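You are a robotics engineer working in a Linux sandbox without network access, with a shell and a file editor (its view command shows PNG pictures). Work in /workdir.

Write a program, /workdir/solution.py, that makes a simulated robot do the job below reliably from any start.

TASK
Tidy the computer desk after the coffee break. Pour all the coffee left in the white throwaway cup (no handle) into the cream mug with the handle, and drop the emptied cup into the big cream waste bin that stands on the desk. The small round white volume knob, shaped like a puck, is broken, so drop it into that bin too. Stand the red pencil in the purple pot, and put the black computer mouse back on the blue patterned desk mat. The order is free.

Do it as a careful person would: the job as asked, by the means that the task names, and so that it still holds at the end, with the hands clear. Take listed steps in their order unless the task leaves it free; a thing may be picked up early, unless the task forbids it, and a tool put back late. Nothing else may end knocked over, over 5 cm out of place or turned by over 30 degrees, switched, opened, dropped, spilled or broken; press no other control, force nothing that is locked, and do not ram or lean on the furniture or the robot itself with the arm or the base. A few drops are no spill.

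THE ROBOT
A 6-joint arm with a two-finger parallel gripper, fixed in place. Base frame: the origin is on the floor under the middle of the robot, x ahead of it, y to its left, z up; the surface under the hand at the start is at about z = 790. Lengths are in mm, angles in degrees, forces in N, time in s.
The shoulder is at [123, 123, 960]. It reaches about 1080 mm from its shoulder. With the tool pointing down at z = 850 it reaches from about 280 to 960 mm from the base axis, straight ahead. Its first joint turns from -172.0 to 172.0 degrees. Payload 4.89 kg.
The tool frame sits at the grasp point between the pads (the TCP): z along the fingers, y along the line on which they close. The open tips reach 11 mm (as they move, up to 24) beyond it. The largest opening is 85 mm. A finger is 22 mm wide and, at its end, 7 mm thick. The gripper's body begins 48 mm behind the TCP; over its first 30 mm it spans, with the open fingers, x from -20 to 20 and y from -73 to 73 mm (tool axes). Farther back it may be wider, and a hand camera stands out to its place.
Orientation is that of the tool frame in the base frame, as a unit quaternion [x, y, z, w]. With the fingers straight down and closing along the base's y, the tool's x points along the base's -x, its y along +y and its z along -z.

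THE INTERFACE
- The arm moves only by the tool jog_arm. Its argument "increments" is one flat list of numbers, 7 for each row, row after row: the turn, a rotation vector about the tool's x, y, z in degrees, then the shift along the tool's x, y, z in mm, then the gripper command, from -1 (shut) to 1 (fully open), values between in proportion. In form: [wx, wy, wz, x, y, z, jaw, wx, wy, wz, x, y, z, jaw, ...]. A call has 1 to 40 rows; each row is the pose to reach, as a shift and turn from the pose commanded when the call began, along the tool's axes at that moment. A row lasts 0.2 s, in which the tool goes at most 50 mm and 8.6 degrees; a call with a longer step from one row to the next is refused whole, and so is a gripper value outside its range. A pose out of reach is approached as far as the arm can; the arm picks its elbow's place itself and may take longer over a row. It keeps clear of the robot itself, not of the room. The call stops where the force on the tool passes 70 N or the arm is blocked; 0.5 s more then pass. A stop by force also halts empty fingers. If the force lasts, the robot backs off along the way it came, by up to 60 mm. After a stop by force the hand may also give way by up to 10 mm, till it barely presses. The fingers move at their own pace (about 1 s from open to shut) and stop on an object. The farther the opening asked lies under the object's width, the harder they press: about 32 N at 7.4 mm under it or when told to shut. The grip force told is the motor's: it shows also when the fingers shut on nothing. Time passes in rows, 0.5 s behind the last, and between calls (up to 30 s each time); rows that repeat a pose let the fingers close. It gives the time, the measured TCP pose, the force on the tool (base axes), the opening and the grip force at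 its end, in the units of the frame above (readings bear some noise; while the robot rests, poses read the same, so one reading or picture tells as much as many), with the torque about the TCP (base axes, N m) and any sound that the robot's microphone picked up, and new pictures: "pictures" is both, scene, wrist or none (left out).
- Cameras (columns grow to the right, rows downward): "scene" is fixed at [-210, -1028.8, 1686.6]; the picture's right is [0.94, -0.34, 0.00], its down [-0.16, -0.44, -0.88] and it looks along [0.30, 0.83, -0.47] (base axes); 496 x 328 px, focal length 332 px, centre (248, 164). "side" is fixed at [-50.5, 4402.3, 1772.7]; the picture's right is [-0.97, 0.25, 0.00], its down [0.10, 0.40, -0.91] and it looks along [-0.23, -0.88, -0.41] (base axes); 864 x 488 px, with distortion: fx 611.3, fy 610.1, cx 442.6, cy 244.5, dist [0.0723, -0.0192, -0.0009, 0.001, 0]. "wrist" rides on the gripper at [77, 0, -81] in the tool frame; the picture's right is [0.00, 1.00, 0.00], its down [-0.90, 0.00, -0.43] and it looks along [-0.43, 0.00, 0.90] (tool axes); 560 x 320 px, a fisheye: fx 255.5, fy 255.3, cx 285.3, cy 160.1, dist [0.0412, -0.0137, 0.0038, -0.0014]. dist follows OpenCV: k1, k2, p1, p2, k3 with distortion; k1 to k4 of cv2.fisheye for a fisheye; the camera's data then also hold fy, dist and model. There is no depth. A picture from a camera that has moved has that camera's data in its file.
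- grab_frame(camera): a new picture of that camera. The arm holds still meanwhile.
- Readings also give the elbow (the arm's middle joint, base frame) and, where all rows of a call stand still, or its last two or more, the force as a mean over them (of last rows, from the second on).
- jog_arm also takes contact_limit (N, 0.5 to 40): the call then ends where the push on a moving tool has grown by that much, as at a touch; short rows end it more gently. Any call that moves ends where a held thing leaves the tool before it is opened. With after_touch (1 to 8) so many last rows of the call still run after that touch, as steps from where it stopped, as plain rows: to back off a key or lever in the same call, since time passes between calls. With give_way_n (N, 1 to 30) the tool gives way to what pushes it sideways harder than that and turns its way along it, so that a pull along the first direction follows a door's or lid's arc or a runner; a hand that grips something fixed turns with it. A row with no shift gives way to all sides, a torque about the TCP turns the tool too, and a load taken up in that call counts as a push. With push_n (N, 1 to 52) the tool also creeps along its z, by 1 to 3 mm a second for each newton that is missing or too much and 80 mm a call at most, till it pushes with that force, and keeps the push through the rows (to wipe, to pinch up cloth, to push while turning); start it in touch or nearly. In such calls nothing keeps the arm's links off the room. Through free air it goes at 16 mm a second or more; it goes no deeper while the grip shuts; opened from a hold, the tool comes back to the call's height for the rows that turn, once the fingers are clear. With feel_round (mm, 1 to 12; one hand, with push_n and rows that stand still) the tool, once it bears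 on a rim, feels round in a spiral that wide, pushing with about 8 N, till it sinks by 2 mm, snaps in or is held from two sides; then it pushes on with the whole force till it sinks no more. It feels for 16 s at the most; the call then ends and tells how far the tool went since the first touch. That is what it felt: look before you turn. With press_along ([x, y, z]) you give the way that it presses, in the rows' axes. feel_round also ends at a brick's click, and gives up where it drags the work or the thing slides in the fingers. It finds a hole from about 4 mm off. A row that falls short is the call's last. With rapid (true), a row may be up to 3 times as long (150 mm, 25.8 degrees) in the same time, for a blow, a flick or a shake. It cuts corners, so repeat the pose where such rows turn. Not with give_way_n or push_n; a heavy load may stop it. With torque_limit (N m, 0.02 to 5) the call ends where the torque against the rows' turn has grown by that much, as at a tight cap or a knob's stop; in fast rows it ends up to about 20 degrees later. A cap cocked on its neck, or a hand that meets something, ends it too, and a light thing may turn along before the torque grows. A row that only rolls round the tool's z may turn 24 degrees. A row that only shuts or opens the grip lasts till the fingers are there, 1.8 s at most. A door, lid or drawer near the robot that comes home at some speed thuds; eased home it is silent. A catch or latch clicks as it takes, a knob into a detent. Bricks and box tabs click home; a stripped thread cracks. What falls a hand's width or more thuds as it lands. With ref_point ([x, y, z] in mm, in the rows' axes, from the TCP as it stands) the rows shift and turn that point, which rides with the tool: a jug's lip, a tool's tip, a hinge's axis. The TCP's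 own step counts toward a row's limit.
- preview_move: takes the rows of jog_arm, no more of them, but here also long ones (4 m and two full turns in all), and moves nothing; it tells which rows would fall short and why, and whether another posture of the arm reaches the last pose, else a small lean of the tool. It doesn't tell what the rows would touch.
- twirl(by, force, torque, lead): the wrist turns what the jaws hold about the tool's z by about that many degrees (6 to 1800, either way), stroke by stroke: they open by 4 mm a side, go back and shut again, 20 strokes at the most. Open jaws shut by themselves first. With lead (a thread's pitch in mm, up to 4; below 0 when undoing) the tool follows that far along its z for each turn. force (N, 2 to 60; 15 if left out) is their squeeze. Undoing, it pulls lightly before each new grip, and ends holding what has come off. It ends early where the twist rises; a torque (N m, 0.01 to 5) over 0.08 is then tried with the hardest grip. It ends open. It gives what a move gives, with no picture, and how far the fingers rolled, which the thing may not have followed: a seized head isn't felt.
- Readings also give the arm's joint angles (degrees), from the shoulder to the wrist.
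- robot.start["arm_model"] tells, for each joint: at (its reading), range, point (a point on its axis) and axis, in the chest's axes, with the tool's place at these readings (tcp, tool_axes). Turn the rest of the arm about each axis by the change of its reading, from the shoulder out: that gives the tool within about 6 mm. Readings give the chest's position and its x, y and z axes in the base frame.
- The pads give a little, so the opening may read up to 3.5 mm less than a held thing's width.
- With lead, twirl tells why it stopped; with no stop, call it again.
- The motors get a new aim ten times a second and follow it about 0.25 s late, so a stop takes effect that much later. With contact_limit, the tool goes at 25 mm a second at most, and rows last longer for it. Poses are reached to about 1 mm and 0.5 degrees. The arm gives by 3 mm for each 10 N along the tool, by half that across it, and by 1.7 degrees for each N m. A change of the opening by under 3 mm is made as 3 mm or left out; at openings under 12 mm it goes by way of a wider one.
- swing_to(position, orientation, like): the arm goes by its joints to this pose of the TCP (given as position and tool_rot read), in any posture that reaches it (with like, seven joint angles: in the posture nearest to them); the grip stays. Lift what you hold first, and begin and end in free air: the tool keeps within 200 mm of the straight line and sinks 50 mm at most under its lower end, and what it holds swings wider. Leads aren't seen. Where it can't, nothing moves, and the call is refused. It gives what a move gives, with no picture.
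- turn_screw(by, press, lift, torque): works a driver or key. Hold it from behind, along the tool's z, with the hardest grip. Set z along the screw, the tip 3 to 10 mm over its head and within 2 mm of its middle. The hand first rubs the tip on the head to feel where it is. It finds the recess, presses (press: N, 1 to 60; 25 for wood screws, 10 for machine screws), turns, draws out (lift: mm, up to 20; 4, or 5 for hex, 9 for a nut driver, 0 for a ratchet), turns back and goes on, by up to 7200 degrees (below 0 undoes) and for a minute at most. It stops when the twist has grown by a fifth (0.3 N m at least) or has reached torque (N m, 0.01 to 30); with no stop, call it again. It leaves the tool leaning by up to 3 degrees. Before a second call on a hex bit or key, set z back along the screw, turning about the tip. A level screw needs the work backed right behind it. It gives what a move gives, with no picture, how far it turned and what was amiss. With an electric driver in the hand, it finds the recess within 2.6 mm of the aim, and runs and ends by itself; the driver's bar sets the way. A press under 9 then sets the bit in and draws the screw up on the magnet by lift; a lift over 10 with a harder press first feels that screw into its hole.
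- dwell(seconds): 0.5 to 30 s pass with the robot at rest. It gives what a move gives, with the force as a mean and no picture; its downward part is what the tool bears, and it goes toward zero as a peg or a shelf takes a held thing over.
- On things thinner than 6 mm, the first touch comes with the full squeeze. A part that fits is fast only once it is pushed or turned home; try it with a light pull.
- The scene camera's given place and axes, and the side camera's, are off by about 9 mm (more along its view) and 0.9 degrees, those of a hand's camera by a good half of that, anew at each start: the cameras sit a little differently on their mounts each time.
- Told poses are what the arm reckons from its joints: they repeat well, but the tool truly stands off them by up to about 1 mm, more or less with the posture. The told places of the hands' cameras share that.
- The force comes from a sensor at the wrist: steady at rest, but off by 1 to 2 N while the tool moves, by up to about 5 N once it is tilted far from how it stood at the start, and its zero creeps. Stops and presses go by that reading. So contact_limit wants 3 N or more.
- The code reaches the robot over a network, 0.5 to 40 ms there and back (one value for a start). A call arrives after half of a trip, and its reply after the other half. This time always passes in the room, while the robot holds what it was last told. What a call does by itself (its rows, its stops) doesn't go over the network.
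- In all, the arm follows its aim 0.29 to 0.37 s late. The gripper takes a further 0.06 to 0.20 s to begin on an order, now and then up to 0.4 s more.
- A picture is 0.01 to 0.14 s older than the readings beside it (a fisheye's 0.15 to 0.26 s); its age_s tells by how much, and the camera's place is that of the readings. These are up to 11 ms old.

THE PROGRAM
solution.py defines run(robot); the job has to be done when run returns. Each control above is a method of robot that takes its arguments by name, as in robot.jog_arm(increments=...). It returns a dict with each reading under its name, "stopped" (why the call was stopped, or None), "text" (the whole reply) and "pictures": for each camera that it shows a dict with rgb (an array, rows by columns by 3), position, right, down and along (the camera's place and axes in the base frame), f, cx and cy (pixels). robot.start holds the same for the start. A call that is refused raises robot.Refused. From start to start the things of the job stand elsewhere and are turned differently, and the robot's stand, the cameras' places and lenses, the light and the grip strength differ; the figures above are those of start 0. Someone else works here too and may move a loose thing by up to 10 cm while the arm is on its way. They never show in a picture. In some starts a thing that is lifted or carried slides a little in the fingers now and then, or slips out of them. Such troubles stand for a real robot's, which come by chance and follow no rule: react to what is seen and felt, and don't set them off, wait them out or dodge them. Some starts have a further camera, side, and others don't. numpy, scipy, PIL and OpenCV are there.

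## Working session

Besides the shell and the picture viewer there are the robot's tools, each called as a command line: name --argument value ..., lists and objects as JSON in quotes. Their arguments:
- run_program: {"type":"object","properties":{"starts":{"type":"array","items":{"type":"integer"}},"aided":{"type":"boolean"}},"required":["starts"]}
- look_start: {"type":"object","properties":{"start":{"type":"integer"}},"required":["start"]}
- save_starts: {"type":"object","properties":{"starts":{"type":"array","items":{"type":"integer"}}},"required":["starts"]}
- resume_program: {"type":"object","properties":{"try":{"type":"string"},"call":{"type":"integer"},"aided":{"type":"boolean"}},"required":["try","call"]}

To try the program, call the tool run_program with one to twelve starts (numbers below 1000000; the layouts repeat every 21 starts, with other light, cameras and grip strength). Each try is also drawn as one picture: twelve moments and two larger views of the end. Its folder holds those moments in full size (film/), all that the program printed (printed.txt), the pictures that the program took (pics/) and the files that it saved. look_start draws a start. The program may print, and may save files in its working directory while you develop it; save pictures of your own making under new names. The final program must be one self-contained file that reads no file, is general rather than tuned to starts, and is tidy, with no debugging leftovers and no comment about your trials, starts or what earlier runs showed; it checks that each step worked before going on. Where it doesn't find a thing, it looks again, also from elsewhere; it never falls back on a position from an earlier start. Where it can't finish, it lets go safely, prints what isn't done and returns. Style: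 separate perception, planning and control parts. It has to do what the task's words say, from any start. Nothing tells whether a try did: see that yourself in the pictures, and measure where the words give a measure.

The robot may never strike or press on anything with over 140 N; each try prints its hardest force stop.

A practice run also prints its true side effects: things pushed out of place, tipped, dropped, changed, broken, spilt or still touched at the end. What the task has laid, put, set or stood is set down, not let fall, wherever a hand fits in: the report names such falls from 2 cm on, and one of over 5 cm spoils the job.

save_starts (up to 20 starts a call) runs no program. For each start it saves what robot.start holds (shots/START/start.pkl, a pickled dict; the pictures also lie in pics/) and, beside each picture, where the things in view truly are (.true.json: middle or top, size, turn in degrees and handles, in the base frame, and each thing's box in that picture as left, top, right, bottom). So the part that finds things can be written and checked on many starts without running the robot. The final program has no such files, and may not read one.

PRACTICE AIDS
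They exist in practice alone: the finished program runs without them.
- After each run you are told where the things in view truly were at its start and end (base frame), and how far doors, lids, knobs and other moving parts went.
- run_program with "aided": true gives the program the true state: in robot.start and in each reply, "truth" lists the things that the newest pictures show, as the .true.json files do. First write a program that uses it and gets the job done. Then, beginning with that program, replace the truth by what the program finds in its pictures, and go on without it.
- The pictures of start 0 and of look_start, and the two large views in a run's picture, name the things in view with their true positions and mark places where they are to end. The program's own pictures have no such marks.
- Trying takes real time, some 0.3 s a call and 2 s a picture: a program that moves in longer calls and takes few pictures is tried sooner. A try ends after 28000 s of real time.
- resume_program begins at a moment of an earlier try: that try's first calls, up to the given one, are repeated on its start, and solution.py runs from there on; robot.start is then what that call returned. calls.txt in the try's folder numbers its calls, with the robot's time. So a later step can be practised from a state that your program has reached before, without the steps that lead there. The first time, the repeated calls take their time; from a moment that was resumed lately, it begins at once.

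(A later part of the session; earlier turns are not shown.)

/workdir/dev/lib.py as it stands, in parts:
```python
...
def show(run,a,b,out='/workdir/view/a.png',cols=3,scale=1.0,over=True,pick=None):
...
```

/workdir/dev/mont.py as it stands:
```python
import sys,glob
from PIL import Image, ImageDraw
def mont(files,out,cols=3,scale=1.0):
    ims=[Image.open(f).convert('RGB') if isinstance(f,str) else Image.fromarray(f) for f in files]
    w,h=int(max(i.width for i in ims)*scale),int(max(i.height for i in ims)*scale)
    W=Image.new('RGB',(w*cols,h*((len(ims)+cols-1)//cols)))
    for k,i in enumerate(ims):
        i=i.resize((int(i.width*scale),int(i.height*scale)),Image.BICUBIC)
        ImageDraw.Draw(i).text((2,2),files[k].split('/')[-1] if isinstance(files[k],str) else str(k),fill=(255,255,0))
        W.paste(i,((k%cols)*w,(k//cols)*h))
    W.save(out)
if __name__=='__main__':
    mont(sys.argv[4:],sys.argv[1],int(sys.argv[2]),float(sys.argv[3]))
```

```bash
cd /workdir; cat parts/30_planning.py parts/40_control.py
```

```text
# --------------------------------------------------------------------------------------------------
# Planning
# --------------------------------------------------------------------------------------------------

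TRAVEL_HEIGHT = 190.0
READY_TILT, POUR_TILT = 35.0, 118.0
COMFORT = 30.0
CHEST = Thing("robot", Block(440, 560, 1130), pose())


@dataclass(frozen=True)
class Hand:
    """The fingers' opening and what they hold; the load's pose is in the tool frame."""
    opening: float = FULL_OPENING
    load: Thing = None

    @cached_property
    def end_balls(self):
        """Balls round the fingers and the load: the parts that are meant to come near the desk."""
        balls = finger_balls(self.opening)
        if self.load:
            own = self.load.shape.balls
            balls = np.r_[balls, np.c_[apply(self.load.pose, own[:, :3]), own[:, 3]]]
        return balls

    def depth(self, axes):
        """How far below the TCP the fingers and the load reach."""
        return (self.end_balls[:, 3] - self.end_balls[:, :3] @ axes[2]).max()

    def placing(self, load_pose):
        """The tool pose that puts the load in a given pose."""
        return load_pose @ np.linalg.inv(self.load.pose)


def opening_for(thing):
    return min(2 * thing.shape.girth + 24, FULL_OPENING)


def line(*stations, step=15.0):
    """Poses along straight lines through the stations."""
    path = [stations[0]]
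    for a, b in zip(stations, stations[1:]):
        distance, angle = gap(a, b)
        shares = np.linspace(0, 1, int(max(distance / step, angle / 5)) + 2)[1:]
        turns = Slerp([0, 1], Rotation.from_matrix([a[:3, :3], b[:3, :3]]))(shares).as_matrix()
        path += [pose(a[:3, 3] + share * (b[:3, 3] - a[:3, 3]), axes) for share, axes in zip(shares, turns)]


def ease(room):
    """What the room along a path is worth: its tightest poses and its first millimetres count most."""
    weights = np.exp(-(room - room.min()) / 6)
    return np.average(np.minimum(room, COMFORT) + 2 * np.minimum(room, 13), weights=weights)


@dataclass
class Option:
    """One way of doing something: tool poses from free air inwards, and a price for being awkward."""
    stations: list
    price: float = 0.0


class Planner:
    """Chooses tool poses and paths that the arm can reach and that keep it clear of the room."""

    def __init__(self, kinematics, desk):
        self.arm, self.desk = kinematics, desk
        self.bumps = []

    def zone(self, ahead, left, height):
        shape = Block(ahead[1] - ahead[0], left[1] - left[0], height)
        return Thing("zone", shape, self.desk.mat.pose @ pose([np.mean(ahead), np.mean(left), 0]))

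    @cached_property
    def furniture(self):
        """Room that is left to the screen, the shelf, the computer, the side table and the front speaker."""
        back, end = MAT.length / 2, MAT.width / 2
        return [self.zone((back + 122, 900), (-522, 1500), 600), self.zone((back - 40, 900), (end + 20, 1500), 1200),
                self.zone((back - 20, 900), (-1500, -840), 550), self.zone((-900, 900), (-1500, -900), 330),
                self.zone((back + 8, 900), (-637, -563), 123)]

    @cached_property
    def back_strip(self):
        """The strip behind the mat, on which speakers and other low things stand here and there."""
        return self.zone((MAT.length / 2 + 10, 900), (-1500, 1500), 130)

    def clearance(self, poses, hand, touching=(), joint_margin=0.0):
        """The room to spare in each pose; below 0 where it is blocked or out of reach."""
        angles = self.arm.joints(poses)
        reachable = self.arm.comfortable(angles, joint_margin)
        (links, link_radii), (wrists, wrist_radii) = self.arm.link_balls(np.nan_to_num(angles))
        body, ends = hand_balls(hand.opening), hand.end_balls
        carried = np.r_[body, ends][:, :3] @ poses[:, :3, :3].transpose(0, 2, 1) + poses[:, None, :3, 3]
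        centres = np.concatenate([links, wrists, carried], 1)
        radii = np.r_[link_radii + 3, wrist_radii + 1, body[:, 3] + 1, ends[:, 3]]
        ignored = (*touching, hand.load and hand.load.name)
        obstacles = [*self.desk.besides(*ignored), *self.desk.clutter, *self.furniture]
        room = [(obstacle.distance(centres) - radii).min(1) for obstacle in obstacles]
        room.append(2 * (centres[..., 2] - radii - self.desk.mat.top[2])[:, :-len(ends)].min(1))
        room.append(np.maximum(20 + 0.25 * (self.back_strip.distance(centres) - radii).min(1), 1))
        room.append((CHEST.distance(carried) - radii[-carried.shape[1]:]).min(1))
        return np.where(reachable, np.min(room, 0), -np.inf)

    def choose(self, options, hand, touching=(), step=25.0):
        """The options that are clear, the best first. The cheapest are examined first, and those
        that end like an earlier bump are dear."""
        ranked = []
        for option, bump in product(options, self.bumps):
            option.price += 40 * np.less(gap(option.stations[-1], bump), (80, 45)).all()
        for option in sorted(options, key=lambda option: option.price):
            if len(ranked) >= 6 and ease(np.array([COMFORT])) - option.price < sorted(merit for merit, _ in ranked)[-3]:
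                break
            if self.clearance(np.array(option.stations), hand, touching, joint_margin=2).min() > 0:
                room = self.clearance(line(*option.stations, step=step), hand, touching)
                if room.min() > 0:
                    ranked.append((ease(room) - option.price, option))
        return [option for _, option in sorted(ranked, key=lambda pair: -pair[0])]

    def aloft(self, at, hand, height=TRAVEL_HEIGHT):
        """A pose raised, if need be, until the fingers and the load are that high above the desk."""
        return shifted(at, UP * max(DESK_HEIGHT + height + hand.depth(at[:3, :3]) - at[2, 3], 0))

    def swing(self, start, goal):
        """The path on which all joints turn evenly; None if an end is out of reach."""
        ends = self.arm.joints(np.array([start, goal]))
        if np.isnan(ends).any():
            return None
        return self.arm.poses(np.linspace(*ends, int(np.abs(ends[1] - ends[0]).max() / 1.5) + 2))

    def open_track(self, first, last):
        """Points from one place along the mat most of the way to another. They keep away from things
        and from its edges, so that a load that slips on the way can be picked up again."""
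        lefts = self.desk.mat.local(np.array([first, last]))[:, 1]
        rows = self.desk.at(np.arange(-120, 121, 20), np.arange(*lefts, 30 * np.sign(lefts[1] - lefts[0]))[:, None], 57)
        room = [obstacle.distance(rows) for obstacle in self.desk.besides() + self.desk.clutter]
        risks = np.maximum(70 - np.min([*room, self.desk.on_mat(rows)], 0), 0) ** 2
        swerves = 0.02 * np.linalg.norm(rows[0][:, None] - rows[0], axis=-1) ** 3
        totals, tracks = 50 * np.linalg.norm((rows[0] - first)[:, :2], axis=1), [[] for _ in rows[0]]
        for row, risk in zip(rows[1:-3], risks[1:]):
            tracks = [tracks[k] + [spot] for k, spot in zip((totals + swerves).argmin(1), row)]
            totals = (totals + swerves).min(1) + risk
        return tracks[np.argmin(totals)]

    def routes(self, start, goal, hand):
        if hand.load and abs(start[1, 3] - goal[1, 3]) > 450:
            track = self.open_track(start[:3, 3], goal[:3, 3])
            yield line(start, *(self.aloft(pose(spot, start[:3, :3]), hand, 140) for spot in track), goal)
        if hand.load:
            yield line(start, self.aloft(start, hand), self.aloft(goal, hand), goal)
        lowest = TRAVEL_HEIGHT if "bin" in self.desk.things else SHAPES["bin"].height + 45
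        facing = np.mean([bearing(at[:3, 0]) % 360 for at in (start, goal)])
        hubs = [pose(self.desk.at(-120, left), hand_axes(angle, 10)) for left in (-100, 150) for angle in (facing, 180)]
        for hub, height in product([None, *hubs], lowest + np.array([0, 50, 100, 150])):
            stops = [self.aloft(at, hand, height) for at in (start, hub, goal) if at is not None]
            swings = [self.swing(a, b) for a, b in zip(stops, stops[1:])]
            if all(swing is not None for swing in swings):
                over = np.concatenate(swings)
                if min(at[2, 3] - hand.depth(at[:3, :3]) for at in over[::4]) > DESK_HEIGHT + lowest - 35:
                    yield np.concatenate([line(start, stops[0]), over, line(stops[-1], goal)])

    def is_free(self, path, hand, margin=15.0):
        """Whether a path keeps a margin, which may shrink towards an end that is in a tight place.
        An arm that stands in an awkward posture may leave it."""
        room = self.clearance(path, hand)
        first = np.argmax(np.isfinite(room[:10]))
        path, room = path[first:], room[first:]
        needed = [np.clip(room[end], -20, margin) - 3 + 0.1 * np.linalg.norm(path[:, :3, 3] - path[end, :3, 3], axis=1)
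                  for end in (0, -1)]
        return (room > np.minimum(np.minimum(*needed), margin)).all()

    def route(self, start, goal, hand):
        """A free path up, over and down; None if there is none."""
        return next((path for path in self.routes(start, goal, hand) if self.is_free(path, hand)), None)

    def turning(self, start, goal):
        """A small price for how far the joints have to turn."""
        ends = self.arm.joints(np.array([start, goal]))
        return 0.03 * np.nan_to_num(np.abs(ends[1] - ends[0]).max(), nan=360)

    def viewpoints(self, start, target, distance, hand, slant=0.0, facing=None):
        """Poses from which the camera sees a point past the fingers and their load, along a line
        `slant` degrees off the vertical."""
        above_centre = 19 if hand.load else 11
        sight = turn(Y, above_centre - CAMERA_LEAN) @ UP
        options = []
        for angle, off, farther in product(range(0, 360, 15), (0, -15, 15), (0, 50)):
            axes = hand_axes(angle, CAMERA_LEAN - above_centre + slant + off)
            at = pose(target - axes @ ((distance + farther) * sight + CAMERA[:3, 3]), axes)
            price = self.turning(start, at) if facing is None else 0.3 * abs(wrap(angle - facing))
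            options.append(Option([at], price + 0.4 * abs(off) + 0.15 * farther))
        return self.choose(options, hand)

    def with_exits(self, at, before, hand, price):
        """A way in from above, and others that come in aslant from the free side."""
        above = self.aloft(before, hand)
        inwards = unit((self.desk.at(-100, 0) - at[:3, 3]) * [1, 1, 0])
        return [Option([shifted(above, aside * inwards), before, at], price + 0.05 * aside) for aside in (0, 70)]

    def top_grasps(self, start, thing, hand):
        """Grasps from above, across the thing's narrow way."""
        if thing.course is None:
            aims = [(angle, 0, 0) for angle in range(0, 360, 15)]
        else:
            aims = [(thing.course + back + askew, slide, 0.5 * abs(askew) + 0.6 * abs(slide))
                    for back, askew, slide in product((0, 180), range(-24, 25, 12), (0, -7, 7))]
        floor, shut, grasps = self.desk.dropped(thing.middle)[2], Hand(2 * thing.shape.girth), []
        for (facing, slide, price), lean, bank in product(aims, range(-35, 36, 5), (0, -5, 5, -10, 10)):
            axes = hand_axes(facing, lean, bank)
            tips = max(hand.depth(axes), shut.depth(axes))
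            level = max(floor + tips + 2.5, thing.middle[2] - 2, thing.top[2] - 22)
            at = pose(np.r_[thing.middle[:2], level] + slide * heading(facing), axes)
            grasps.append((at, price + 0.25 * abs(lean) + 0.7 * abs(bank) + self.turning(start, at)))
        rooms = self.clearance(np.array([at for at, _ in grasps]), hand, [thing.name])
        merits = [ease(np.array([room])) - price if room > 0 else -np.inf for room, (_, price) in zip(rooms, grasps)]
        options = []
        for at, price in (grasps[k] for k in np.argsort(merits)[::-1][:100]):
            for way_out in (-at[:3, 2], UP):
                options += self.with_exits(at, shifted(at, 60 * way_out), hand, price)
        return self.choose(options, hand, [thing.name])

    def side_grasps(self, cup, mug, hand):
        """Grasps for pouring: from the side, with the camera looking into the cup."""
        options = []
        for facing, lean in product(range(0, 360, 5), (62, 52)):
            axes = hand_axes(facing, lean)
            at = pose(cup.foot + 52 * UP - 3 * heading(facing), axes)
            price = 0.2 * abs(wrap(facing - bearing(mug.foot - cup.foot))) + 1.2 * (62 - lean)
            options += self.with_exits(at, shifted(at, -60 * axes[:, 2]), hand, price)
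        return [option for option in self.choose(options, hand, ["cup"])[:10]
                if self.pours(option.stations[-1], mug, Hand(2 * cup.shape.girth, as_held(cup, option.stations[-1])))]

    def pencil_grasps(self, start, pencil, hand):
        """Slanting grasps near one end, so that the hand can hold the pencil upright afterwards."""
        floor, options = self.desk.dropped(pencil.middle), []
        ways, leans = (pencil.axis, -pencil.axis), (50, 40, 30, 15, 0)
        for way, askew, farther, lean in product(ways, (0, -14, 14), (0, 12), leans):
            axes = hand_axes(bearing(way) + askew, lean)
            corner = floor - (58 + farther) * way
            at = pose(corner - axes @ [-FINGER_WIDTH / 2, 0, fingertip(2 * pencil.shape.girth)], axes)
            price = 0.02 * (50 - lean) ** 2 + 0.6 * abs(askew) + 0.5 * farther + self.turning(start, at)
            options += self.with_exits(at, shifted(at, 45 * UP), hand, price)
        return self.choose(options, hand, ["pencil"])

    def pouring(self, mug, hand, facing, tilts):
        """Tool poses that tip the held cup about its lip, which stays over the mug's mouth."""
        shape, short, poses = hand.load.shape, 8, []
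        for tilt in tilts:
            height = 10 + min(shape.height + 5, (mug.shape.top - short) / np.tan(np.radians(min(tilt + 4, 90))))
            lip = pose(mug.top - short * heading(facing) + height * UP, turn(UP, facing) @ turn(Y, tilt))
            poses.append(hand.placing(lip @ pose([-shape.top, 0, -shape.height])))
        return poses

    def pours(self, start, mug, hand):
        """Ways of taking the held cup over the mug, level or nearly so, and of tipping it there.
        The fourth station has it ready to pour."""
        cup, options = hand.load.moved(start), []
        now = bearing(cup.pose[:3, 0])
        for off, tilt in product(range(-180, 180, 10), (0, 12, 24)):
            tilts = [tilt, *np.linspace(READY_TILT, POUR_TILT + 6, 8)]
            over_mug, *tipping = self.pouring(mug, hand, now + off, tilts)
            lifted = hand.placing(pose(cup.foot, turn(UP, now) @ turn(Y, tilt)))
            way = [self.aloft(at, hand, mug.shape.height + 20) for at in (lifted, over_mug, tipping[0])]
            options.append(Option([*way, *tipping], 0.1 * abs(off) + 0.4 * tilt))
        return self.choose(options, hand, ["mug"])

    def drops(self, start, waste_bin, hand):
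        """Ways of holding the load inside the bin's mouth."""
        options = []
        for facing, lean in product(range(0, 360, 15), (0, 15, 30, 45)):
            axes = hand_axes(facing, lean)
            at = pose(waste_bin.top - 20 * UP - axes @ hand.load.middle, axes)
            above = self.aloft(at, hand, waste_bin.shape.height + 45)
            options.append(Option([above, at], 0.1 * abs(lean - 15) + self.turning(start, at)))
        return self.choose(options, replace(hand, opening=FULL_OPENING))

    def insertion(self, pot, hand, facing, height, short=0.0):
        """The tool pose with the held pencil upright, its tip that high above the pot's foot."""
        tip = pose(pot.foot + height * UP - short * heading(facing), hand_axes(facing))
        return hand.placing(tip @ pose(-hand.load.shape.height * UP))

    def insertions(self, start, pot, hand):
        """Ways into the pot. They begin short of it, where the camera sees all of it."""
        options = []
        for facing in range(0, 360, 10):
            stations = [self.insertion(pot, hand, facing, height, short)
                        for height, short in ((pot.shape.height + 35, 100), (pot.shape.height + 30, 0), (0, 0))]
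            options.append(Option(stations, self.turning(start, stations[0])))
        return self.choose(options, hand, ["pot"])

    def set_downs(self, start, hand, grasp, wanted):
        """Ways of putting the load on the mat as it rested when taken at `grasp`, if possible with
        the `wanted` room round it."""
        rested = hand.load.moved(grasp)
        outline = apply(rested.pose, rested.shape.balls[:, :3]) - self.desk.dropped(rested.middle)
        spots = self.desk.dropped(self.desk.grid((-120, 121), (-390, 391), 10)).reshape(-1, 3)
        square = bearing(self.desk.mat.pose[:3, 0]) - (rested.course or 0)
        options = []
        for angle in square + np.arange(0, 360, 45):
            centres = spots[:, None] + outline @ turn(UP, angle).T
            room = [obstacle.distance(centres) for obstacle in self.desk.besides(rested.name) + self.desk.clutter]
            room.append(self.desk.on_mat(centres))
            room = (np.min(room, 0) - rested.shape.balls[:, 3]).min(1)
            effort = np.linalg.norm(spots - rested.middle, axis=1) + abs(wrap(angle - square, 180))
            prices = 0.05 * effort + np.maximum(wanted - room, 0)
            for k in [k for k in np.argsort(prices) if room[k] > 12][:200:8]:
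                at = pose(spots[k], turn(UP, angle)) @ shifted(grasp, -self.desk.dropped(rested.middle))
                options += self.with_exits(at, shifted(at, 30 * UP), hand, prices[k] + self.turning(start, at))
        return self.choose(options, replace(hand, opening=opening_for(rested)))


# --------------------------------------------------------------------------------------------------
# Control
# --------------------------------------------------------------------------------------------------

# Paces: the most that a row may shift and turn the tool.
BRISK, LADEN, GENTLE, FEELING = (40, 7.5), (28, 5.5), (12, 3), (1.5, 1)
ROWS_PER_CALL = 40
LEAST_GRIP = 13.0


def paced(path, pace):
    """A path cut into rows, which start and end softly."""
    path = np.concatenate([path, path[-1:]])
    steps = np.array([gap(a, b) for a, b in zip(path, path[1:])])
    effort = np.r_[0, np.cumsum((steps / pace).max(1) + 1e-6)]
    count = int(effort[-1] + 3)
    speeds = np.minimum(np.minimum(np.arange(1, count + 1), np.arange(count, 0, -1)) / 3, 1)
    marks = np.minimum(np.cumsum(speeds) / speeds.sum(), 1) * effort[-1]
    places = np.array([np.interp(marks, effort, path[:, k, 3]) for k in range(3)]).T
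    turns = Slerp(effort, Rotation.from_matrix(path[:, :3, :3]))(marks).as_matrix()
    return [pose(place, axes) for place, axes in zip(places, turns)]


class Arm:
    """Moves the tool along paths, works the fingers and takes pictures, and notices what goes wrong."""

    def __init__(self, robot):
        self.robot, self.reading = robot, robot.start
        self.order = FULL_OPENING
        self.load = None
        self.mount = np.eye(4)

    @property
    def pose(self):
        return pose(self.reading["position"], Rotation.from_quat(self.reading["tool_rot"]).as_matrix())

    @property
    def hand(self):
        return Hand(min(self.reading["width"], FULL_OPENING), self.load)

    @property
    def held(self):
        """The load in the base frame."""
        return self.load.moved(self.pose)

    @property
    def gripping(self):
        return self.reading["width"] > max(self.order + 1, 3) and self.reading["grip_force"] > 2

    def _call(self, rows, **options):
        to_tool, jaw, numbers = np.linalg.inv(self.pose), 2 * self.order / FULL_OPENING - 1, []
        for row in to_tool @ np.array(rows):
            numbers += [*Rotation.from_matrix(row[:3, :3]).as_rotvec(degrees=True), *row[:3, 3], jaw]
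        try:
            self.reading = self.robot.jog_arm(increments=[float(number) for number in numbers], **options)
        except self.robot.Refused as refusal:
            raise Trouble(f"a move was refused ({refusal})") from refusal

    def _keep_hold(self):
        """Takes up the slack in a light grip, without crushing what is held."""
        if self.load and self.reading["grip_force"] < LEAST_GRIP and self.order > 1.5 * self.load.shape.girth:
            self.order -= 3

    def follow(self, path, pace=BRISK, touch=None):
        """Follows a path. With `touch`, it stops at a push of that many newtons and says so, as it does
        where a link is held up. Where it is blocked, it goes back a little along the way it came."""
        rows = np.array(paced(path, pace) + [path[-1]] * 2)
        options = {"contact_limit": touch} if touch else {}
        for part in np.array_split(rows, -(-len(rows) // ROWS_PER_CALL)):
            length, _ = gap(self.pose, part[-1])
            self._keep_hold()
            self._call(part, **options)
            stopped = self.reading["stopped"]
            if self.load and not self.gripping:
                lost, self.load = self.held, None
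                raise Dropped(lost)
            distance, angle = gap(self.pose, part[-1])
            if touch and ("blocked" not in stopped if stopped else 3 < distance < 10):
                return True
            if stopped or distance > 4 + 0.012 * length or angle > 3:
                reached = np.argmin([sum(gap(self.pose, row)) for row in rows])
                self._call(paced(line(self.pose, *rows[max(reached - 4, 0):reached][::-1], step=5), LADEN)[:ROWS_PER_CALL])
                raise Trouble(f"the arm stopped short ({stopped or 'at a limit of its own'})")
        return False

    def straight(self, goal, pace=GENTLE, touch=None):
        return self.follow(line(self.pose, goal), pace, touch)

    def set_fingers(self, opening):
        self.order = opening
        self._call([self.pose])
        for _ in range(3):
            before = self.reading["width"]
            if abs(before - opening) < 1:
                break
            self._call([self.pose] * 2)
            if abs(self.reading["width"] - before) < 0.5:
                break

    def pause(self, seconds):
        self._call([self.pose] * round(seconds / 0.2))

    def release(self, opening=FULL_OPENING):
        self.load = None
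        self.set_fingers(opening)

    def view(self, pictures=None):
        view = View((pictures or self.robot.grab_frame(camera="wrist")["pictures"])["wrist"], self.hand.opening)
        view.mount = self.mount
        return view
```

```bash
cd /workdir; cat parts/50_job.py; cat dev/hook.py dev/build.py dev/lib.py
```

```text
# --------------------------------------------------------------------------------------------------
# The job
# --------------------------------------------------------------------------------------------------

ATTEMPTS = 6
SURVEY = [((0, 250), 180), ((0, 120), 270), ((0, -130), 180), ((0, -450), 90), ((0, -480), 180)]
CUP_SQUEEZE = 58.0


class Job:
    """The steps of the job, their checks, and what is known of the desk meanwhile."""

    def __init__(self, robot):
        self.arm = Arm(robot)
        self.kinematics = Kinematics(robot.start)
        self.first_view = self.arm.view(robot.start["pictures"])
        self.desk = self.plan = None
        self.sweeps = 0
        self.way_in = None
        self.full_shade = None
        self.cup_empty = False
        self.litter = 0.0

    # Looking

    def go(self, options):
        """Goes to the first station of the best option that there is a way to."""
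        hand = self.arm.hand
        for option in options[:8]:
            path = self.plan.route(self.arm.pose, option.stations[0], hand)
            if path is not None:
                self.arm.follow(path, LADEN if hand.load else BRISK)
                return option.stations
        raise Trouble("there is no free way")

    def look_at(self, target, distance, **how):
        self.go(self.plan.viewpoints(self.arm.pose, target, distance, self.arm.hand, **how))
        return self.arm.view()

    def sweep(self):
        """Pictures of the whole desk, from other sides than the last time."""
        aside = (0, 45, -45)[self.sweeps % 3]
        self.sweeps += 1
        return [self.look_at(self.desk.at(*spot), 430, facing=facing + aside) for spot, facing in SURVEY]

    def find_desk(self):
        start, views = self.arm.pose, [self.first_view]
        mat = find_mat(views)
        for angle in (-45, 45):
            if mat is None:
                self.arm.straight(pose(start[:3, 3], turn(UP, angle) @ start[:3, :3]), BRISK)
                views.append(self.arm.view())
                mat = find_mat(views)
        if mat is None:
            raise Trouble("the desk mat is not to be seen")
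        self.desk = Desk(mat)
        self.plan = Planner(self.kinematics, self.desk)

    def survey(self):
        self.find_desk()
        views = [self.first_view, *self.sweep()]
        self.arm.mount = calibrate(views)
        for view in views:
            view.mount = self.arm.mount
        self.desk.mat = find_mat(views) or self.desk.mat
        for name in SHAPES:
            self.note(name, views)
        self.desk.clutter = find_clutter(views, self.desk)

    @property
    def held(self):
        return [self.arm.held] if self.arm.load else []

    def note(self, name, views, toppled=False):
        """Finds a thing in these views and remembers where it is."""
        thing, last = find(name, views, self.desk, self.held, toppled), self.desk.things.get(name)
        if thing and name == "mug":
            stayed = last and np.linalg.norm(thing.foot - last.foot) < 10
            thing = standing(name, thing.foot, bearing(last.pose[:3, 0])) if stayed else with_handle(thing, views)
        if thing:
            self.desk.things[name] = thing
        return thing

    def others_moved(self, name, view):
        """Whether a view shows that things other than this one have moved; they are noted anew."""
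        moved = False
        for last in list(self.desk.things.values()):
            if last.name != name and is_gone(last, view, self.desk, self.held):
                now = self.note(last.name, [view])
                moved |= bool(now and np.linalg.norm(now.middle - last.middle) > 15)
        return moved

    def spot(self, name, views):
        return self.note(name, views) or (name in ("knob", "cup") and self.note(name, views, toppled=True))

    def search(self, name):
        """Looks for a thing round its last place, and then all over the desk."""
        last = self.desk.things.get(name)
        if last:
            view = self.look_at(last.middle, 330 + last.shape.height / 2, slant=45 if name == "bin" else 15)
            if self.spot(name, [view]):
                return self.desk.things[name]
        views = self.sweep()
        self.desk.things.pop(name, None)
        if self.spot(name, views):
            return self.desk.things[name]
        raise Trouble(f"the {name} is not to be seen")

    def known(self, name):
        return self.desk.things.get(name) or self.search(name)

    def watch(self):
        """Takes a picture and notes how the load sits in the fingers now."""
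        view = self.arm.view()
        self.arm.load = (find_in_hand(self.arm.held, view) or self.arm.held).moved(np.linalg.inv(self.arm.pose))
        return view

    # Taking and leaving things

    def is_full(self, thing):
        return thing.name == "cup" and not self.cup_empty

    def grasps(self, thing, hand):
        if thing.name == "pencil":
            return self.plan.pencil_grasps(self.arm.pose, thing, hand)
        if self.is_full(thing):
            return self.plan.side_grasps(thing, self.known("mug"), hand)
        return self.plan.top_grasps(self.arm.pose, thing, hand)

    def close_in(self, name):
        """Brings the open fingers round a thing, looking again at each station. Gives the stations,
        or None if things turn out to be elsewhere; the hand is then back in free air."""
        thing = self.known(name)
        if self.is_full(thing) and not thing.upright:
            self.cup_empty = True
            raise Hopeless("the cup has fallen over")
        self.arm.set_fingers(opening_for(thing))
        stations = self.go(self.grasps(thing, self.arm.hand))
        for reached, slack in enumerate((15, 12, 0.08 * self.arm.order + 1)):
            if reached == 1:
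                bumped = self.arm.straight(stations[1], LADEN)
            else:
                bumped = reached == 2 and self.arm.straight(shifted(stations[2], 4 * UP), touch=8)
            view = self.arm.view()
            seen = self.note(name, [view])
            move = displacement(thing, seen or thing)
            astray = gap(move @ stations[2], stations[2])[0] > slack or gap(move, pose())[1] > 12
            if bumped and seen and not astray:
                self.plan.bumps.append(stations[2])
            if bumped or astray or (reached < 2 and (not seen or self.others_moved(name, view))):
                self.arm.follow(line(self.arm.pose, *stations[:reached][::-1]), LADEN)
                if not seen:
                    self.search(name)
                return None
            stations, thing = [move @ station for station in stations], seen or thing
        return stations

    def take(self, name):
        """Picks a thing up, unless it is in the hand already. A full cup is only lifted a little."""
        if self.arm.load:
            return
        stations = next(filter(None, (self.close_in(name) for _ in range(5))), None)
        if stations is None:
            raise Trouble(f"the hand did not get round the {name}")
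        (above, before, at), thing = stations, self.desk.things[name]
        if self.arm.straight(shifted(at, -4 * UP * (name == "pencil")), FEELING, touch=4):
            self.arm.straight(shifted(self.arm.pose, 0.6 * UP))
        self.arm.set_fingers(CUP_SQUEEZE if name == "cup" else 0.0)
        if not self.arm.gripping or abs(self.arm.hand.opening - 2 * thing.shape.girth) > 9:
            self.arm.release(opening_for(thing))
            self.arm.follow(line(self.arm.pose, before, above), GENTLE)
            raise Trouble(f"the fingers missed the {name}")
        self.way_in, self.arm.load = [above, before, self.arm.pose], as_held(thing, self.arm.pose)
        del self.desk.things[name]
        if self.is_full(thing):
            self.arm.straight(shifted(self.arm.pose, 35 * UP))
        else:
            self.arm.straight(before)
            self.arm.straight(above, LADEN)

    def set_down(self, stations):
        """Lowers the load at the last station till it touches, lets go and leaves by the others."""
        (above, before, at), load = stations, self.arm.load
        self.arm.straight(shifted(at, 50 * UP), LADEN)
        if not self.arm.straight(shifted(at, -15 * UP), FEELING, touch=4):
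            self.arm.straight(above, LADEN)
            raise Trouble(f"the {load.name} met nothing to rest on")
        self.desk.things[load.name] = load.moved(at)
        self.arm.release(opening_for(load))
        self.arm.follow(line(self.arm.pose, shifted(before, 10 * UP), above), LADEN)

    def put_back(self):
        """Returns the load to where it was taken; a full cup is carried level."""
        if self.is_full(self.arm.load):
            lifted = self.plan.aloft(self.arm.pose, self.arm.hand)
            self.arm.follow(line(self.arm.pose, lifted, self.way_in[0]), GENTLE)
        else:
            self.go([Option(self.way_in)])
        self.set_down(self.way_in)

    # The steps and their checks

    def throw_away(self, name):
        if name == "cup" and not self.cup_empty:
            raise Hopeless("the cup is not empty")
        self.take(name)
        waste_bin = self.search("bin")
        above, inside = self.go(self.plan.drops(self.arm.pose, waste_bin, self.arm.hand))
        if self.arm.straight(inside, touch=8):
            self.arm.straight(above)
            raise Trouble(f"the {name} met something on its way into the bin")
        self.arm.release()
        self.arm.straight(above, LADEN)

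    def in_bin(self, _):
        waste_bin, before = self.search("bin"), self.litter
        self.litter = litter_area(waste_bin, self.look_at(waste_bin.top, 190))
        return self.litter > before + 400

    def pour(self, name):
        """Tips the cup over the mug in one go, since a slow trickle would run down its wall."""
        def tip(first, last, pace):
            tilts = np.linspace(first, last, int(abs(last - first) / 3) + 1)
            self.arm.follow(line(self.arm.pose, *self.plan.pouring(mug, self.arm.hand, facing, tilts)), pace)

        self.take(name)
        mug = self.note("mug", [self.watch()])
        if mug is None:
            self.put_back()
            self.search("mug")
            raise Trouble("the mug was not where it had been")
        options = self.plan.pours(self.arm.pose, mug, self.arm.hand)
        if not options:
            self.put_back()
            raise Trouble("there is no room for pouring")
        *way, ready = options[0].stations[:4]
        facing = bearing((ready @ self.arm.load.pose)[:3, 0])
        self.arm.follow(line(self.arm.pose, *way), GENTLE)
        view = self.watch()
        seen = self.note("mug", [view])
        if seen is None or np.linalg.norm(seen.foot - mug.foot) > 12:
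            self.arm.straight(way[1])
            raise Trouble("the mug is not under the cup")
        mug, self.full_shade = seen, self.full_shade or floor_shade(self.arm.held, view)
        tip(READY_TILT, READY_TILT, GENTLE)
        try:
            tip(READY_TILT, POUR_TILT, LADEN)
            self.arm.pause(2)
        finally:
            if self.arm.load:
                tip(np.degrees(np.arccos(self.arm.held.axis[2])), READY_TILT, LADEN)
                self.arm.straight(way[2])
        self.cup_empty = floor_shade(self.arm.held, self.watch()) > min(1.5 * self.full_shade, 0.5)

    def poured(self, _):
        return self.cup_empty

    def stand_in_pot(self, name):
        def tip_at(height):
            return self.plan.insertion(self.desk.things["pot"], self.arm.hand, facing, height)

        self.take(name)
        self.note("pot", [self.watch()])
        pot = self.known("pot")
        options = self.plan.insertions(self.arm.pose, pot, self.arm.hand)
        if not options:
            self.put_on_mat(name, room=70)
            raise Trouble("the pencil has to be taken another way")
        stations = self.go(options)
        facing = bearing((stations[0] @ self.arm.load.pose)[:3, 0])
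        seen = self.note("pot", [self.watch()]) or self.search("pot")
        if np.linalg.norm(seen.foot - pot.foot) > 15 or gap(self.arm.pose, stations[0])[0] > 10:
            raise Trouble("the pot was not where it had been")
        self.arm.straight(tip_at(pot.shape.height + 30))
        self.watch()
        self.arm.straight(tip_at(pot.shape.height + 20))
        touched = self.arm.straight(tip_at(25), touch=4) or self.arm.straight(tip_at(-45), FEELING, touch=3.5)
        if not touched or self.arm.held.top[2] > pot.middle[2]:
            self.arm.straight(tip_at(TRAVEL_HEIGHT))
            raise Trouble("the pencil did not come to stand on the floor of the pot")
        self.arm.release(24)
        self.arm.straight(shifted(self.arm.pose, 15 * UP - 70 * self.arm.pose[:3, 2]))

    def in_pot(self, name):
        for facing in (None, bearing(self.arm.pose[:3, 0]) + 90):
            view = self.look_at(self.known("pot").top, 240, slant=35, facing=facing)
            pencil = pencil_in_pot(self.note("pot", [view]) or self.known("pot"), view)
            if pencil:
                self.desk.things[name] = pencil
                return True
        return False

    def put_on_mat(self, name, room=COMFORT):
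        self.take(name)
        for _ in range(3):
            stations = self.go(self.plan.set_downs(self.arm.pose, self.arm.hand, self.way_in[-1], room))
            if not self.others_moved(name, self.arm.view()):
                break
        self.set_down(stations)

    def on_mat(self, name):
        return self.desk.mat_margin(self.note(name, [self.arm.view()]) or self.search(name)) > 0

    # Putting it together

    def after_slip(self, lost):
        """Looks for a thing under the place where it was lost. Tells whether it lies on the desk."""
        self.arm.release(opening_for(lost))
        under = self.desk.dropped(lost.middle)
        return self.spot(lost.name, [self.look_at(under, 350, slant=10)])

    def attempt(self, name, step, worked):
        """Does a step and checks it, and starts it afresh a few times if it fails."""
        lost = None
        for _ in range(ATTEMPTS):
            try:
                slipped, lost = lost, None
                if slipped and not self.after_slip(slipped) and worked(name):
                    return True
                step(name)
                if worked(name):
                    return True
                print(f"The {name} is not as it should be yet.")
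            except Trouble as trouble:
                print(f"Trouble: {trouble}.")
                lost = trouble.thing if isinstance(trouble, Dropped) else None
                if isinstance(trouble, Hopeless):
                    break
        return False

    def clear_hand(self):
        """Leaves the hand empty and high above the desk."""
        for _ in range(2):
            try:
                if self.arm.load:
                    self.put_back()
                self.arm.straight(self.plan.aloft(self.arm.pose, self.arm.hand), LADEN)
                return
            except Trouble as trouble:
                print(f"Trouble: {trouble}.")

    def do(self):
        """Does the job, and gives the parts of it that are not done."""
        steps = {"drop the knob into the bin": ("knob", self.throw_away, self.in_bin),
                 "pour the coffee into the mug": ("cup", self.pour, self.poured),
                 "drop the cup into the bin": ("cup", self.throw_away, self.in_bin),
                 "stand the pencil in the pot": ("pencil", self.stand_in_pot, self.in_pot),
                 "put the mouse on the mat": ("mouse", self.put_on_mat, self.on_mat)}
        left = list(steps)
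        if self.attempt("desk", lambda _: self.survey(), lambda _: self.known("bin")):
            for text, step in steps.items():
                if self.arm.load and self.arm.load.name != step[0]:
                    break
                if self.attempt(*step):
                    left.remove(text)
                else:
                    self.clear_hand()
            self.clear_hand()
        return left


def run(robot):
    left = Job(robot).do()
    print("Not done: " + "; ".join(left) + "." if left else "The desk is tidy.")


# ======== DEV HOOK ========
import pickle as _pickle, signal as _signal, time as _time, traceback as _tb, sys as _sys
_print=print; _OUT=[]
def print(*a,**k):
    t=' '.join(str(x) for x in a); _OUT.append(t)
    if t.startswith(('Trouble','The ','LEFT','end','      TRUE*','Traceback')): _print(f'[{len(_LOG)-1}]',t[:1500 if t.startswith('Trace') else 110].strip())
_TN={'mixing cup':'cup','mug':'mug','volume knob':'knob','pencil':'pencil','printed pot':'pot','computer mouse':'mouse','cream waste bin':'bin','desk mat':'mat'}
_K={}; _LOG=[]; _T0=_time.time(); _J=[None]
def _upd(r):
    for t in r.get('truth',[]):
        n=_TN.get(t['name'])
        if n:
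            c=np.array(t.get('centre',t.get('top')),float)
            if n in('pot','bin') and 'top' not in t: continue
            if n=='mug': c=c-19*heading(t['yaw'])
            o=_K.get(n); job=_J[0]; held=job and job.arm.load and job.arm.load.name==n
            if held:
                rel=apply(np.linalg.inv(job.arm.pose),c)
                if np.linalg.norm(rel-job.arm.load.middle)>(7 if n in('pencil','cup') else 4) or _VERBOSE: print(f"      held {n}: true-believed in tool {np.round(rel-job.arm.load.middle,1)} tilt {t.get('tilt',0)} believed {np.degrees(np.arccos((job.arm.pose@job.arm.load.pose)[2,2])):.0f}")
            elif o is not None and np.linalg.norm(c-o['c'])>3: print(f"      TRUE{'*' if job and job.desk and n in job.desk.things and np.linalg.norm((job.desk.things[n].middle-c)[:2])>15 else ''} {n} moved by {np.round(c-o['c'])} tilt {t.get('tilt',0)}")
            _K[n]=dict(t,c=c)
class _Robot:
    def __init__(s,r): s.r=r; s.start=r.start; s.Refused=r.Refused; s.n=0; _LOG.append(r.start); _upd(r.start)
    def jog_arm(s,**k):
        if _time.time()-_T0>2400: raise SystemError('watchdog')
        r=s.r.jog_arm(**k); _LOG.append(r); s.n+=1
        if r['stopped'] or r.get('heard'): print(f"   #{s.n} t{r['time_s']} {np.round(r['position'])} w{r['width']} g{r['grip_force']} F{r['wrist_force']} STOP {(r['stopped'] or '')[:60]} {r.get('heard') or ''}")
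        return r
    def grab_frame(s,**k):
        r=s.r.grab_frame(**k); s.n+=1; job=_J[0]
        r['dev']=dict(n=s.n,pose=job.arm.pose,mount=job.arm.mount,load=job.arm.load and (job.arm.load.name,job.arm.load.pose),things={n:t.pose for n,t in job.desk.things.items()} if job.desk else {},mat=job.desk and job.desk.mat.pose,clutter=[(c.shape.length,c.shape.width,c.shape.height,c.pose) for c in job.desk.clutter] if job.desk else [],order=job.arm.order,way_in=job.way_in,cup_empty=job.cup_empty,full_shade=job.full_shade,litter=job.litter,caller=[f.name for f in _tb.extract_stack()[-7:-2]])
        _LOG.append(r); _upd(r); return r
    def __getattr__(s,a): return getattr(s.r,a)
_find=find
def find(name,views,*a,**k):
    t0=_time.time(); th=_find(name,views,*a,**k); t=_K.get(name)
    e='' if not(th and t) else f"err {np.round((th.middle-t['c'])[:2],1)}"
    if th is None or not t or len(views)>1 or np.linalg.norm((th.middle-t['c'])[:2])>(9 if name in('pencil','bin') else 4) or _VERBOSE:
        print(f"   find {name} #{len(_LOG)-1} {len(views)}v -> {th and np.round(th.middle)} {e} {_time.time()-t0:.1f}s")
    return th
_VERBOSE=False
def _wrap(cls,name,show=False):
    f=getattr(cls,name)
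    def g(self,*a,**k):
        t0=_time.time()
        if cls is Job: print(f"{name}{a if a and isinstance(a[0],str) else ''} #{len(_LOG)-1} t{self.arm.reading['time_s']} real {_time.time()-_T0:.0f}")
        r=f(self,*a,**k)
        if show: print(f"   {name} -> {r if not isinstance(r,list) else len(r)} {_time.time()-t0:.1f}s")
        return r
    setattr(cls,name,g)
for _n in ('survey','take','search','set_down','put_back','after_slip','sweep'): _wrap(Job,_n)
def _show(name):
    f=globals()[name]
    def g(*a,**k):
        r=f(*a,**k); print(f"   {name} #{len(_LOG)-1} -> {r if not isinstance(r,Thing) else np.round(r.axis,2)}"); return r
    globals()[name]=g
for _n in ('floor_shade','litter_area','pencil_in_pot'): _show(_n)
_gone=is_gone
def is_gone(t,*a):
    r=_gone(t,*a)
    if r: print(f"   is_gone {t.name} #{len(_LOG)-1}")
    return r
def run(robot):
    def alarm(*a): raise SystemError('watchdog')
    try: _signal.signal(_signal.SIGALRM,alarm); _signal.alarm(2700)
    except Exception as e: print('no alarm',e)
    job=MAKE(_Robot(robot)); _J[0]=job
    try: MAIN(job)
    except Exception: print(_tb.format_exc())
    finally:
        print('end t',job.arm.reading['time_s'],'calls',len(_LOG),'real',round(_time.time()-_T0))
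        _pickle.dump(_LOG,open('log.pkl','wb')); open('dev.txt','w').write('\n'.join(_OUT))
def MAKE(r): return Job(r)
def MAIN(job): print('LEFT',job.do())

import glob,sys
s=''.join(open(f).read() for f in sorted(glob.glob('/workdir/parts/*.py')))
if len(sys.argv)>1:
    s+=open('/workdir/dev/hook.py').read()
    for f in sys.argv[2:]: s+=open(f).read()
compile(s,'solution.py','exec'); open('/workdir/solution.py','w').write(s); print(len(s.splitlines()),'lines')
import glob,pickle,sys,time,json
import numpy as np, cv2
sys.path.insert(0,'/workdir/dev')
from mont import mont
def source(upto='99'):
    return ''.join(open(f).read() for f in sorted(glob.glob('/workdir/parts/*.py')) if f.split('/')[-1][:2]<=upto)
import types
S=types.ModuleType('S'); sys.modules['S']=S
open('/tmp/S.py','w').write(source())
exec(compile(source(),'/tmp/S.py','exec'),S.__dict__)
def log(run):
    return pickle.load(open(glob.glob(f'/workdir/runs/{run}*/log.pkl')[0],'rb'))
def views(L):
    V=[];w=85
    for l in L:
        w=l.get('width',w)
        if 'wrist' in l.get('pictures',{}):
            v=S.View(l['pictures']['wrist'],w); v.reply=l; V.append(v)
    return V
TN={'mixing cup':'cup','mug':'mug','volume knob':'knob','pencil':'pencil','printed pot':'pot','computer mouse':'mouse','cream waste bin':'bin','desk mat':'mat'}
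def truth(items):
    T={}
    for t in items:
        n=TN.get(t['name'])
        if not n: continue
        c=np.array(t.get('centre',t.get('top')),float)
        if n=='mug': c=c-19*S.heading(t['yaw'])
        T[n]=dict(c=c,yaw=t['yaw']+(90 if n=='mouse' else 0),tilt=t.get('tilt',0),raw=t)
    return T
def draw(v,things,col=(0,255,0),k=2,img=None):
    im=cv2.resize(v.rgb,None,fx=k,fy=k,interpolation=cv2.INTER_CUBIC) if img is None else img
    for t in things:
        line=S.apply(t.pose,t.shape.outline(t.local(v.eye)[None],16)[0])
        for p in (v.project(line)+.5)*k-.5:
            if np.isfinite(p).all() and abs(p).max()<5000: cv2.circle(im,(int(round(p[0])),int(round(p[1]))),1,col,-1)
    return im
def err(th,t):
    d=th.middle-t['c']; s=f"{d[0]:.1f},{d[1]:.1f}"
    if th.name=='mouse' or th.name=='mat': s+=f" a{S.wrap(S.bearing(th.pose[:3,0])-t['yaw'],180 if th.name=='mouse' else 90):.1f}"
    if th.name=='mug': s+=f" a{S.wrap(S.bearing(th.pose[:3,0])-t['yaw']):.0f}"
    if th.name=='pencil': s+=f" a{S.wrap(S.bearing(th.axis)-t['yaw'],180):.1f}"
    return s
def show(run,a,b,out='/workdir/view/a.png',cols=3,scale=1.0,over=True,pick=None):
    L=log(run); ims=[]; w=85
    for i,l in enumerate(L):
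        w=l.get('width',w)
        if 'dev' in l and (a<=i<=b if pick is None else i in pick):
            v=S.View(l['pictures']['wrist'],w); d=l['dev']; v.mount=d['mount']
            th=[S.Thing(n,S.SHAPES[n],p) for n,p in d['things'].items()]
            if d['load']: th.append(S.Thing(d['load'][0],S.SHAPES[d['load'][0]],d['pose']@d['load'][1]))
            im=v.rgb.copy()
            if over:
                for t in th:
                    line=S.apply(t.pose,t.shape.outline(t.local(v.eye)[None],8)[0])
                    for p in v.project(line):
                        if 0<=p[0]<559 and 0<=p[1]<319: im[int(p[1]+.5),int(p[0]+.5)]=(0,255,0)
            cv2.putText(im,f"#{i} "+' '.join(d['caller'][-2:]),(30,14),0,.45,(255,255,0)); ims.append(im)
    mont(ims,out,cols,scale)
```

```bash
cd /workdir; tail -32 runs/020_start34/dev.txt | cut -c1-150; echo ------; cat runs/020_start25/dev.txt | cut -c1-150 | grep -v "held " | tail -70
```

```text
   floor_shade #48 -> 0.3140973448753357
   floor_shade #54 -> 0.7724470496177673
take('cup',) #54 t138.5 real 258
search('bin',) #54 t138.5 real 258
   #59 t153.8 [ 639. -480. 1019.] w85.3 g0.0 F[0.2, 0.1, -0.1] STOP  thud
search('bin',) #60 t156.2 real 288
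      TRUE cup moved by [  10. -287. -269.] tilt 0
   litter_area #64 -> 6678.0
take('pencil',) #64 t162.6 real 298
   #72 t178.9 [551. 541. 818.] w31.2 g0.5 F[0.0, -0.2, 1.6] STOP stopped in row 7: the force on the tool changed by as much a 
   #85 t208.5 [674. 378. 944.] w7.6 g33.7 F[-1.2, 3.2, -2.4] STOP stopped in row 22: the force on the tool changed by as much  
      TRUE pencil moved by [   6.  -16. -154.] tilt 101
   pencil_in_pot #89 -> [-0.2  -0.12  0.97]
take('mouse',) #89 t217.7 real 384
search('mouse',) #89 t217.7 real 384
sweep #89 t217.7 real 384
   find mouse #99 5v -> None  6.3s
Trouble: the mouse is not to be seen.
take('mouse',) #99 t239.3 real 420
search('mouse',) #99 t239.3 real 420
sweep #99 t239.3 real 420
   find mouse #109 5v -> [ 623. -233.  809.] err [-0.1  1.3] 7.3s
   #120 t290.6 [ 624. -233.  868.] w32.1 g1.0 F[-0.6, 0.0, -0.7] STOP stopped in row 8: the held thing left the tool; the commande 
Trouble: the mouse slipped out of the fingers.
after_slip #120 t290.6 real 489
      TRUE mouse moved by [ 2. -8.  0.] tilt 0
take('mouse',) #123 t296.5 real 498
set_down #137 t321.5 real 534
   #140 t332.2 [ 636. -130.  817.] w65.2 g32.5 F[-0.9, -0.4, 1.3] STOP stopped in row 11: the force on the tool changed by as much  
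      TRUE mouse moved by [   0.   -1. -187.] tilt 0
LEFT []
end t 337.8 calls 145 real 555
------
survey #0 t0.0 real 0
sweep #0 t0.0 real 0
   find bin #10 6v -> [ 527. -529.  908.]  1.4s
   find mug #10 6v -> [590.  52. 840.] err [0.  0.9] 3.0s
   find cup #10 6v -> [530. 212. 833.] err [-0.2  2.1] 2.2s
   find pot #10 6v -> [621. 351. 853.] err [1.2 1.1] 2.3s
   find knob #10 6v -> [610. 532. 806.] err [-0.4  2.4] 2.0s
   find pencil #10 6v -> [500. 426. 797.] err [ 0.4 -4.3] 0.5s
   find mouse #10 6v -> [ 686. -307.  809.] err [0.2 2. ] 26.6s
take('knob',) #10 t22.7 real 77
search('bin',) #22 t64.5 real 131
Trouble: the knob slipped out of the fingers.
after_slip #23 t66.4 real 134
      TRUE knob moved by [-30. -55.   0.] tilt 0
take('knob',) #26 t71.8 real 142
search('bin',) #38 t93.4 real 175
   find bin #41 1v -> [ 527. -529.  908.]  0.1s
   #44 t112.8 [ 529. -528. 1016.] w84.7 g0.0 F[0.5, -0.3, -0.2] STOP  thud
search('bin',) #45 t114.8 real 210
      TRUE knob moved by [ -97. -257. -292.] tilt 90
   find bin #47 1v -> [ 526. -530.  908.]  0.0s
   litter_area #49 -> 1053.0
take('cup',) #49 t121.0 real 218
   floor_shade #63 -> 0.2691307067871094
   floor_shade #69 -> 0.603983998298645
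take('cup',) #69 t167.2 real 306
search('bin',) #69 t167.2 real 306
   #74 t182.9 [ 520. -533. 1018.] w85.1 g0.0 F[0.1, -0.6, -0.2] STOP  thud
search('bin',) #75 t185.4 real 339
      TRUE cup moved by [-180. -245. -264.] tilt 0
      TRUE knob moved by [4. 1. 0.] tilt 90
   litter_area #79 -> 5526.0
take('pencil',) #79 t191.6 real 349
   #87 t208.0 [499. 496. 816.] w31.4 g0.2 F[-0.6, 0.2, 0.2] STOP stopped in row 8: the force on the tool changed by as much a 
   #100 t238.3 [613. 332. 948.] w7.8 g38.4 F[0.1, 0.6, 1.8] STOP stopped in row 22: the force on the tool changed by as much  
      TRUE pencil moved by [  -8.  -15. -155.] tilt 103
   pencil_in_pot #104 -> [-0.27 -0.11  0.96]
take('mouse',) #104 t247.8 real 441
Trouble: the mouse slipped out of the fingers.
after_slip #117 t276.6 real 482
      TRUE mouse moved by [ 3. 40.  2.] tilt 3
   find mouse #120 1v -> None  1.4s
   find mouse #121 1v -> None  1.5s
search('mouse',) #121 t282.2 real 494
sweep #121 t282.2 real 494
   find mouse #131 5v -> [ 689. -267.  809.] err [0.4 1.6] 6.4s
take('mouse',) #131 t305.5 real 529
set_down #145 t336.6 real 575
   #148 t347.9 [ 585. -179.  814.] w65.5 g38.3 F[0.0, 0.4, 1.2] STOP stopped in row 14: the force on the tool changed by as much  
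      TRUE mouse moved by [   0.    0. -189.] tilt 0
LEFT []
end t 353.8 calls 153 real 602
```

```bash
cd /workdir/dev; cat t6.py | head -30; cat > t26.py <<'E'
from lib import *
show('020_start34',0,0,pick=[8,10,97,99,107,109],cols=3)
show('020_start25',0,0,pick=[120,121,131],cols=3,out='/workdir/view/b.png')
E
python3 t26.py; head -14 ../runs/020_start34/dev.txt
```

```text
from lib import *
def state(L,i):
    w=[l['width'] for l in L[:i+1] if 'width' in l][-1]
    l=L[i]; d=l['dev']; v=S.View(l['pictures']['wrist'],w); v.mount=d['mount']
    desk=S.Desk(S.Thing('mat',S.MAT,d['mat']),{n:S.Thing(n,S.SHAPES[n],p) for n,p in d['things'].items()},[S.Thing('clutter',S.Block(*c[:3]),c[3]) for c in d.get('clutter',[])])
    held=d['load'] and S.Thing(d['load'][0],S.SHAPES[d['load'][0]],d['pose']@d['load'][1])
    return v,desk,held,d
if __name__=='__main__':
  for run,idx in (('013',[42,45,47,53,55]),('014',[5,7])):
    L=log(run)
    for i in idx:
        v,desk,held,d=state(L,i); h=S.find_in_hand(held,v) or held
        print(run,i,S.holds_coffee(h,v))
  L=log('013'); 
  print([k for k in L[-1].keys()], L[-1].get('dev',{}).keys())
  i=[i for i,l in enumerate(L) if 'dev' in l][-1]
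  v,desk,held,d=state(L,i)
  for c in desk.clutter: print(c.shape,desk.mat.local(c.foot).round(),round(S.bearing(c.pose[:3,0])))
survey #0 t0.0 real 0
sweep #0 t0.0 real 1
   find bin #10 6v -> [ 640. -475.  908.]  2.2s
   find mug #10 6v -> [640. 101. 840.] err [ 0.2 -0.3] 3.9s
   find cup #10 6v -> [580. 261. 833.] err [0.  0.9] 2.6s
   find pot #10 6v -> [671. 400. 853.] err [1.3 0.2] 2.6s
   find knob #10 6v -> [660. 582. 806.] err [0.4 1.6] 2.2s
   find pencil #10 6v -> [551. 475. 797.] err [ 0.8 -5.3] 0.5s
   find mouse #10 6v -> None  20.5s
take('knob',) #10 t20.4 real 73
search('bin',) #22 t60.8 real 125
   find bin #25 1v -> [ 640. -475.  908.]  0.0s
   #28 t81.5 [ 638. -474. 1016.] w84.8 g0.0 F[-0.5, -1.5, 0.6] STOP  thud
search('bin',) #29 t83.5 real 162
```

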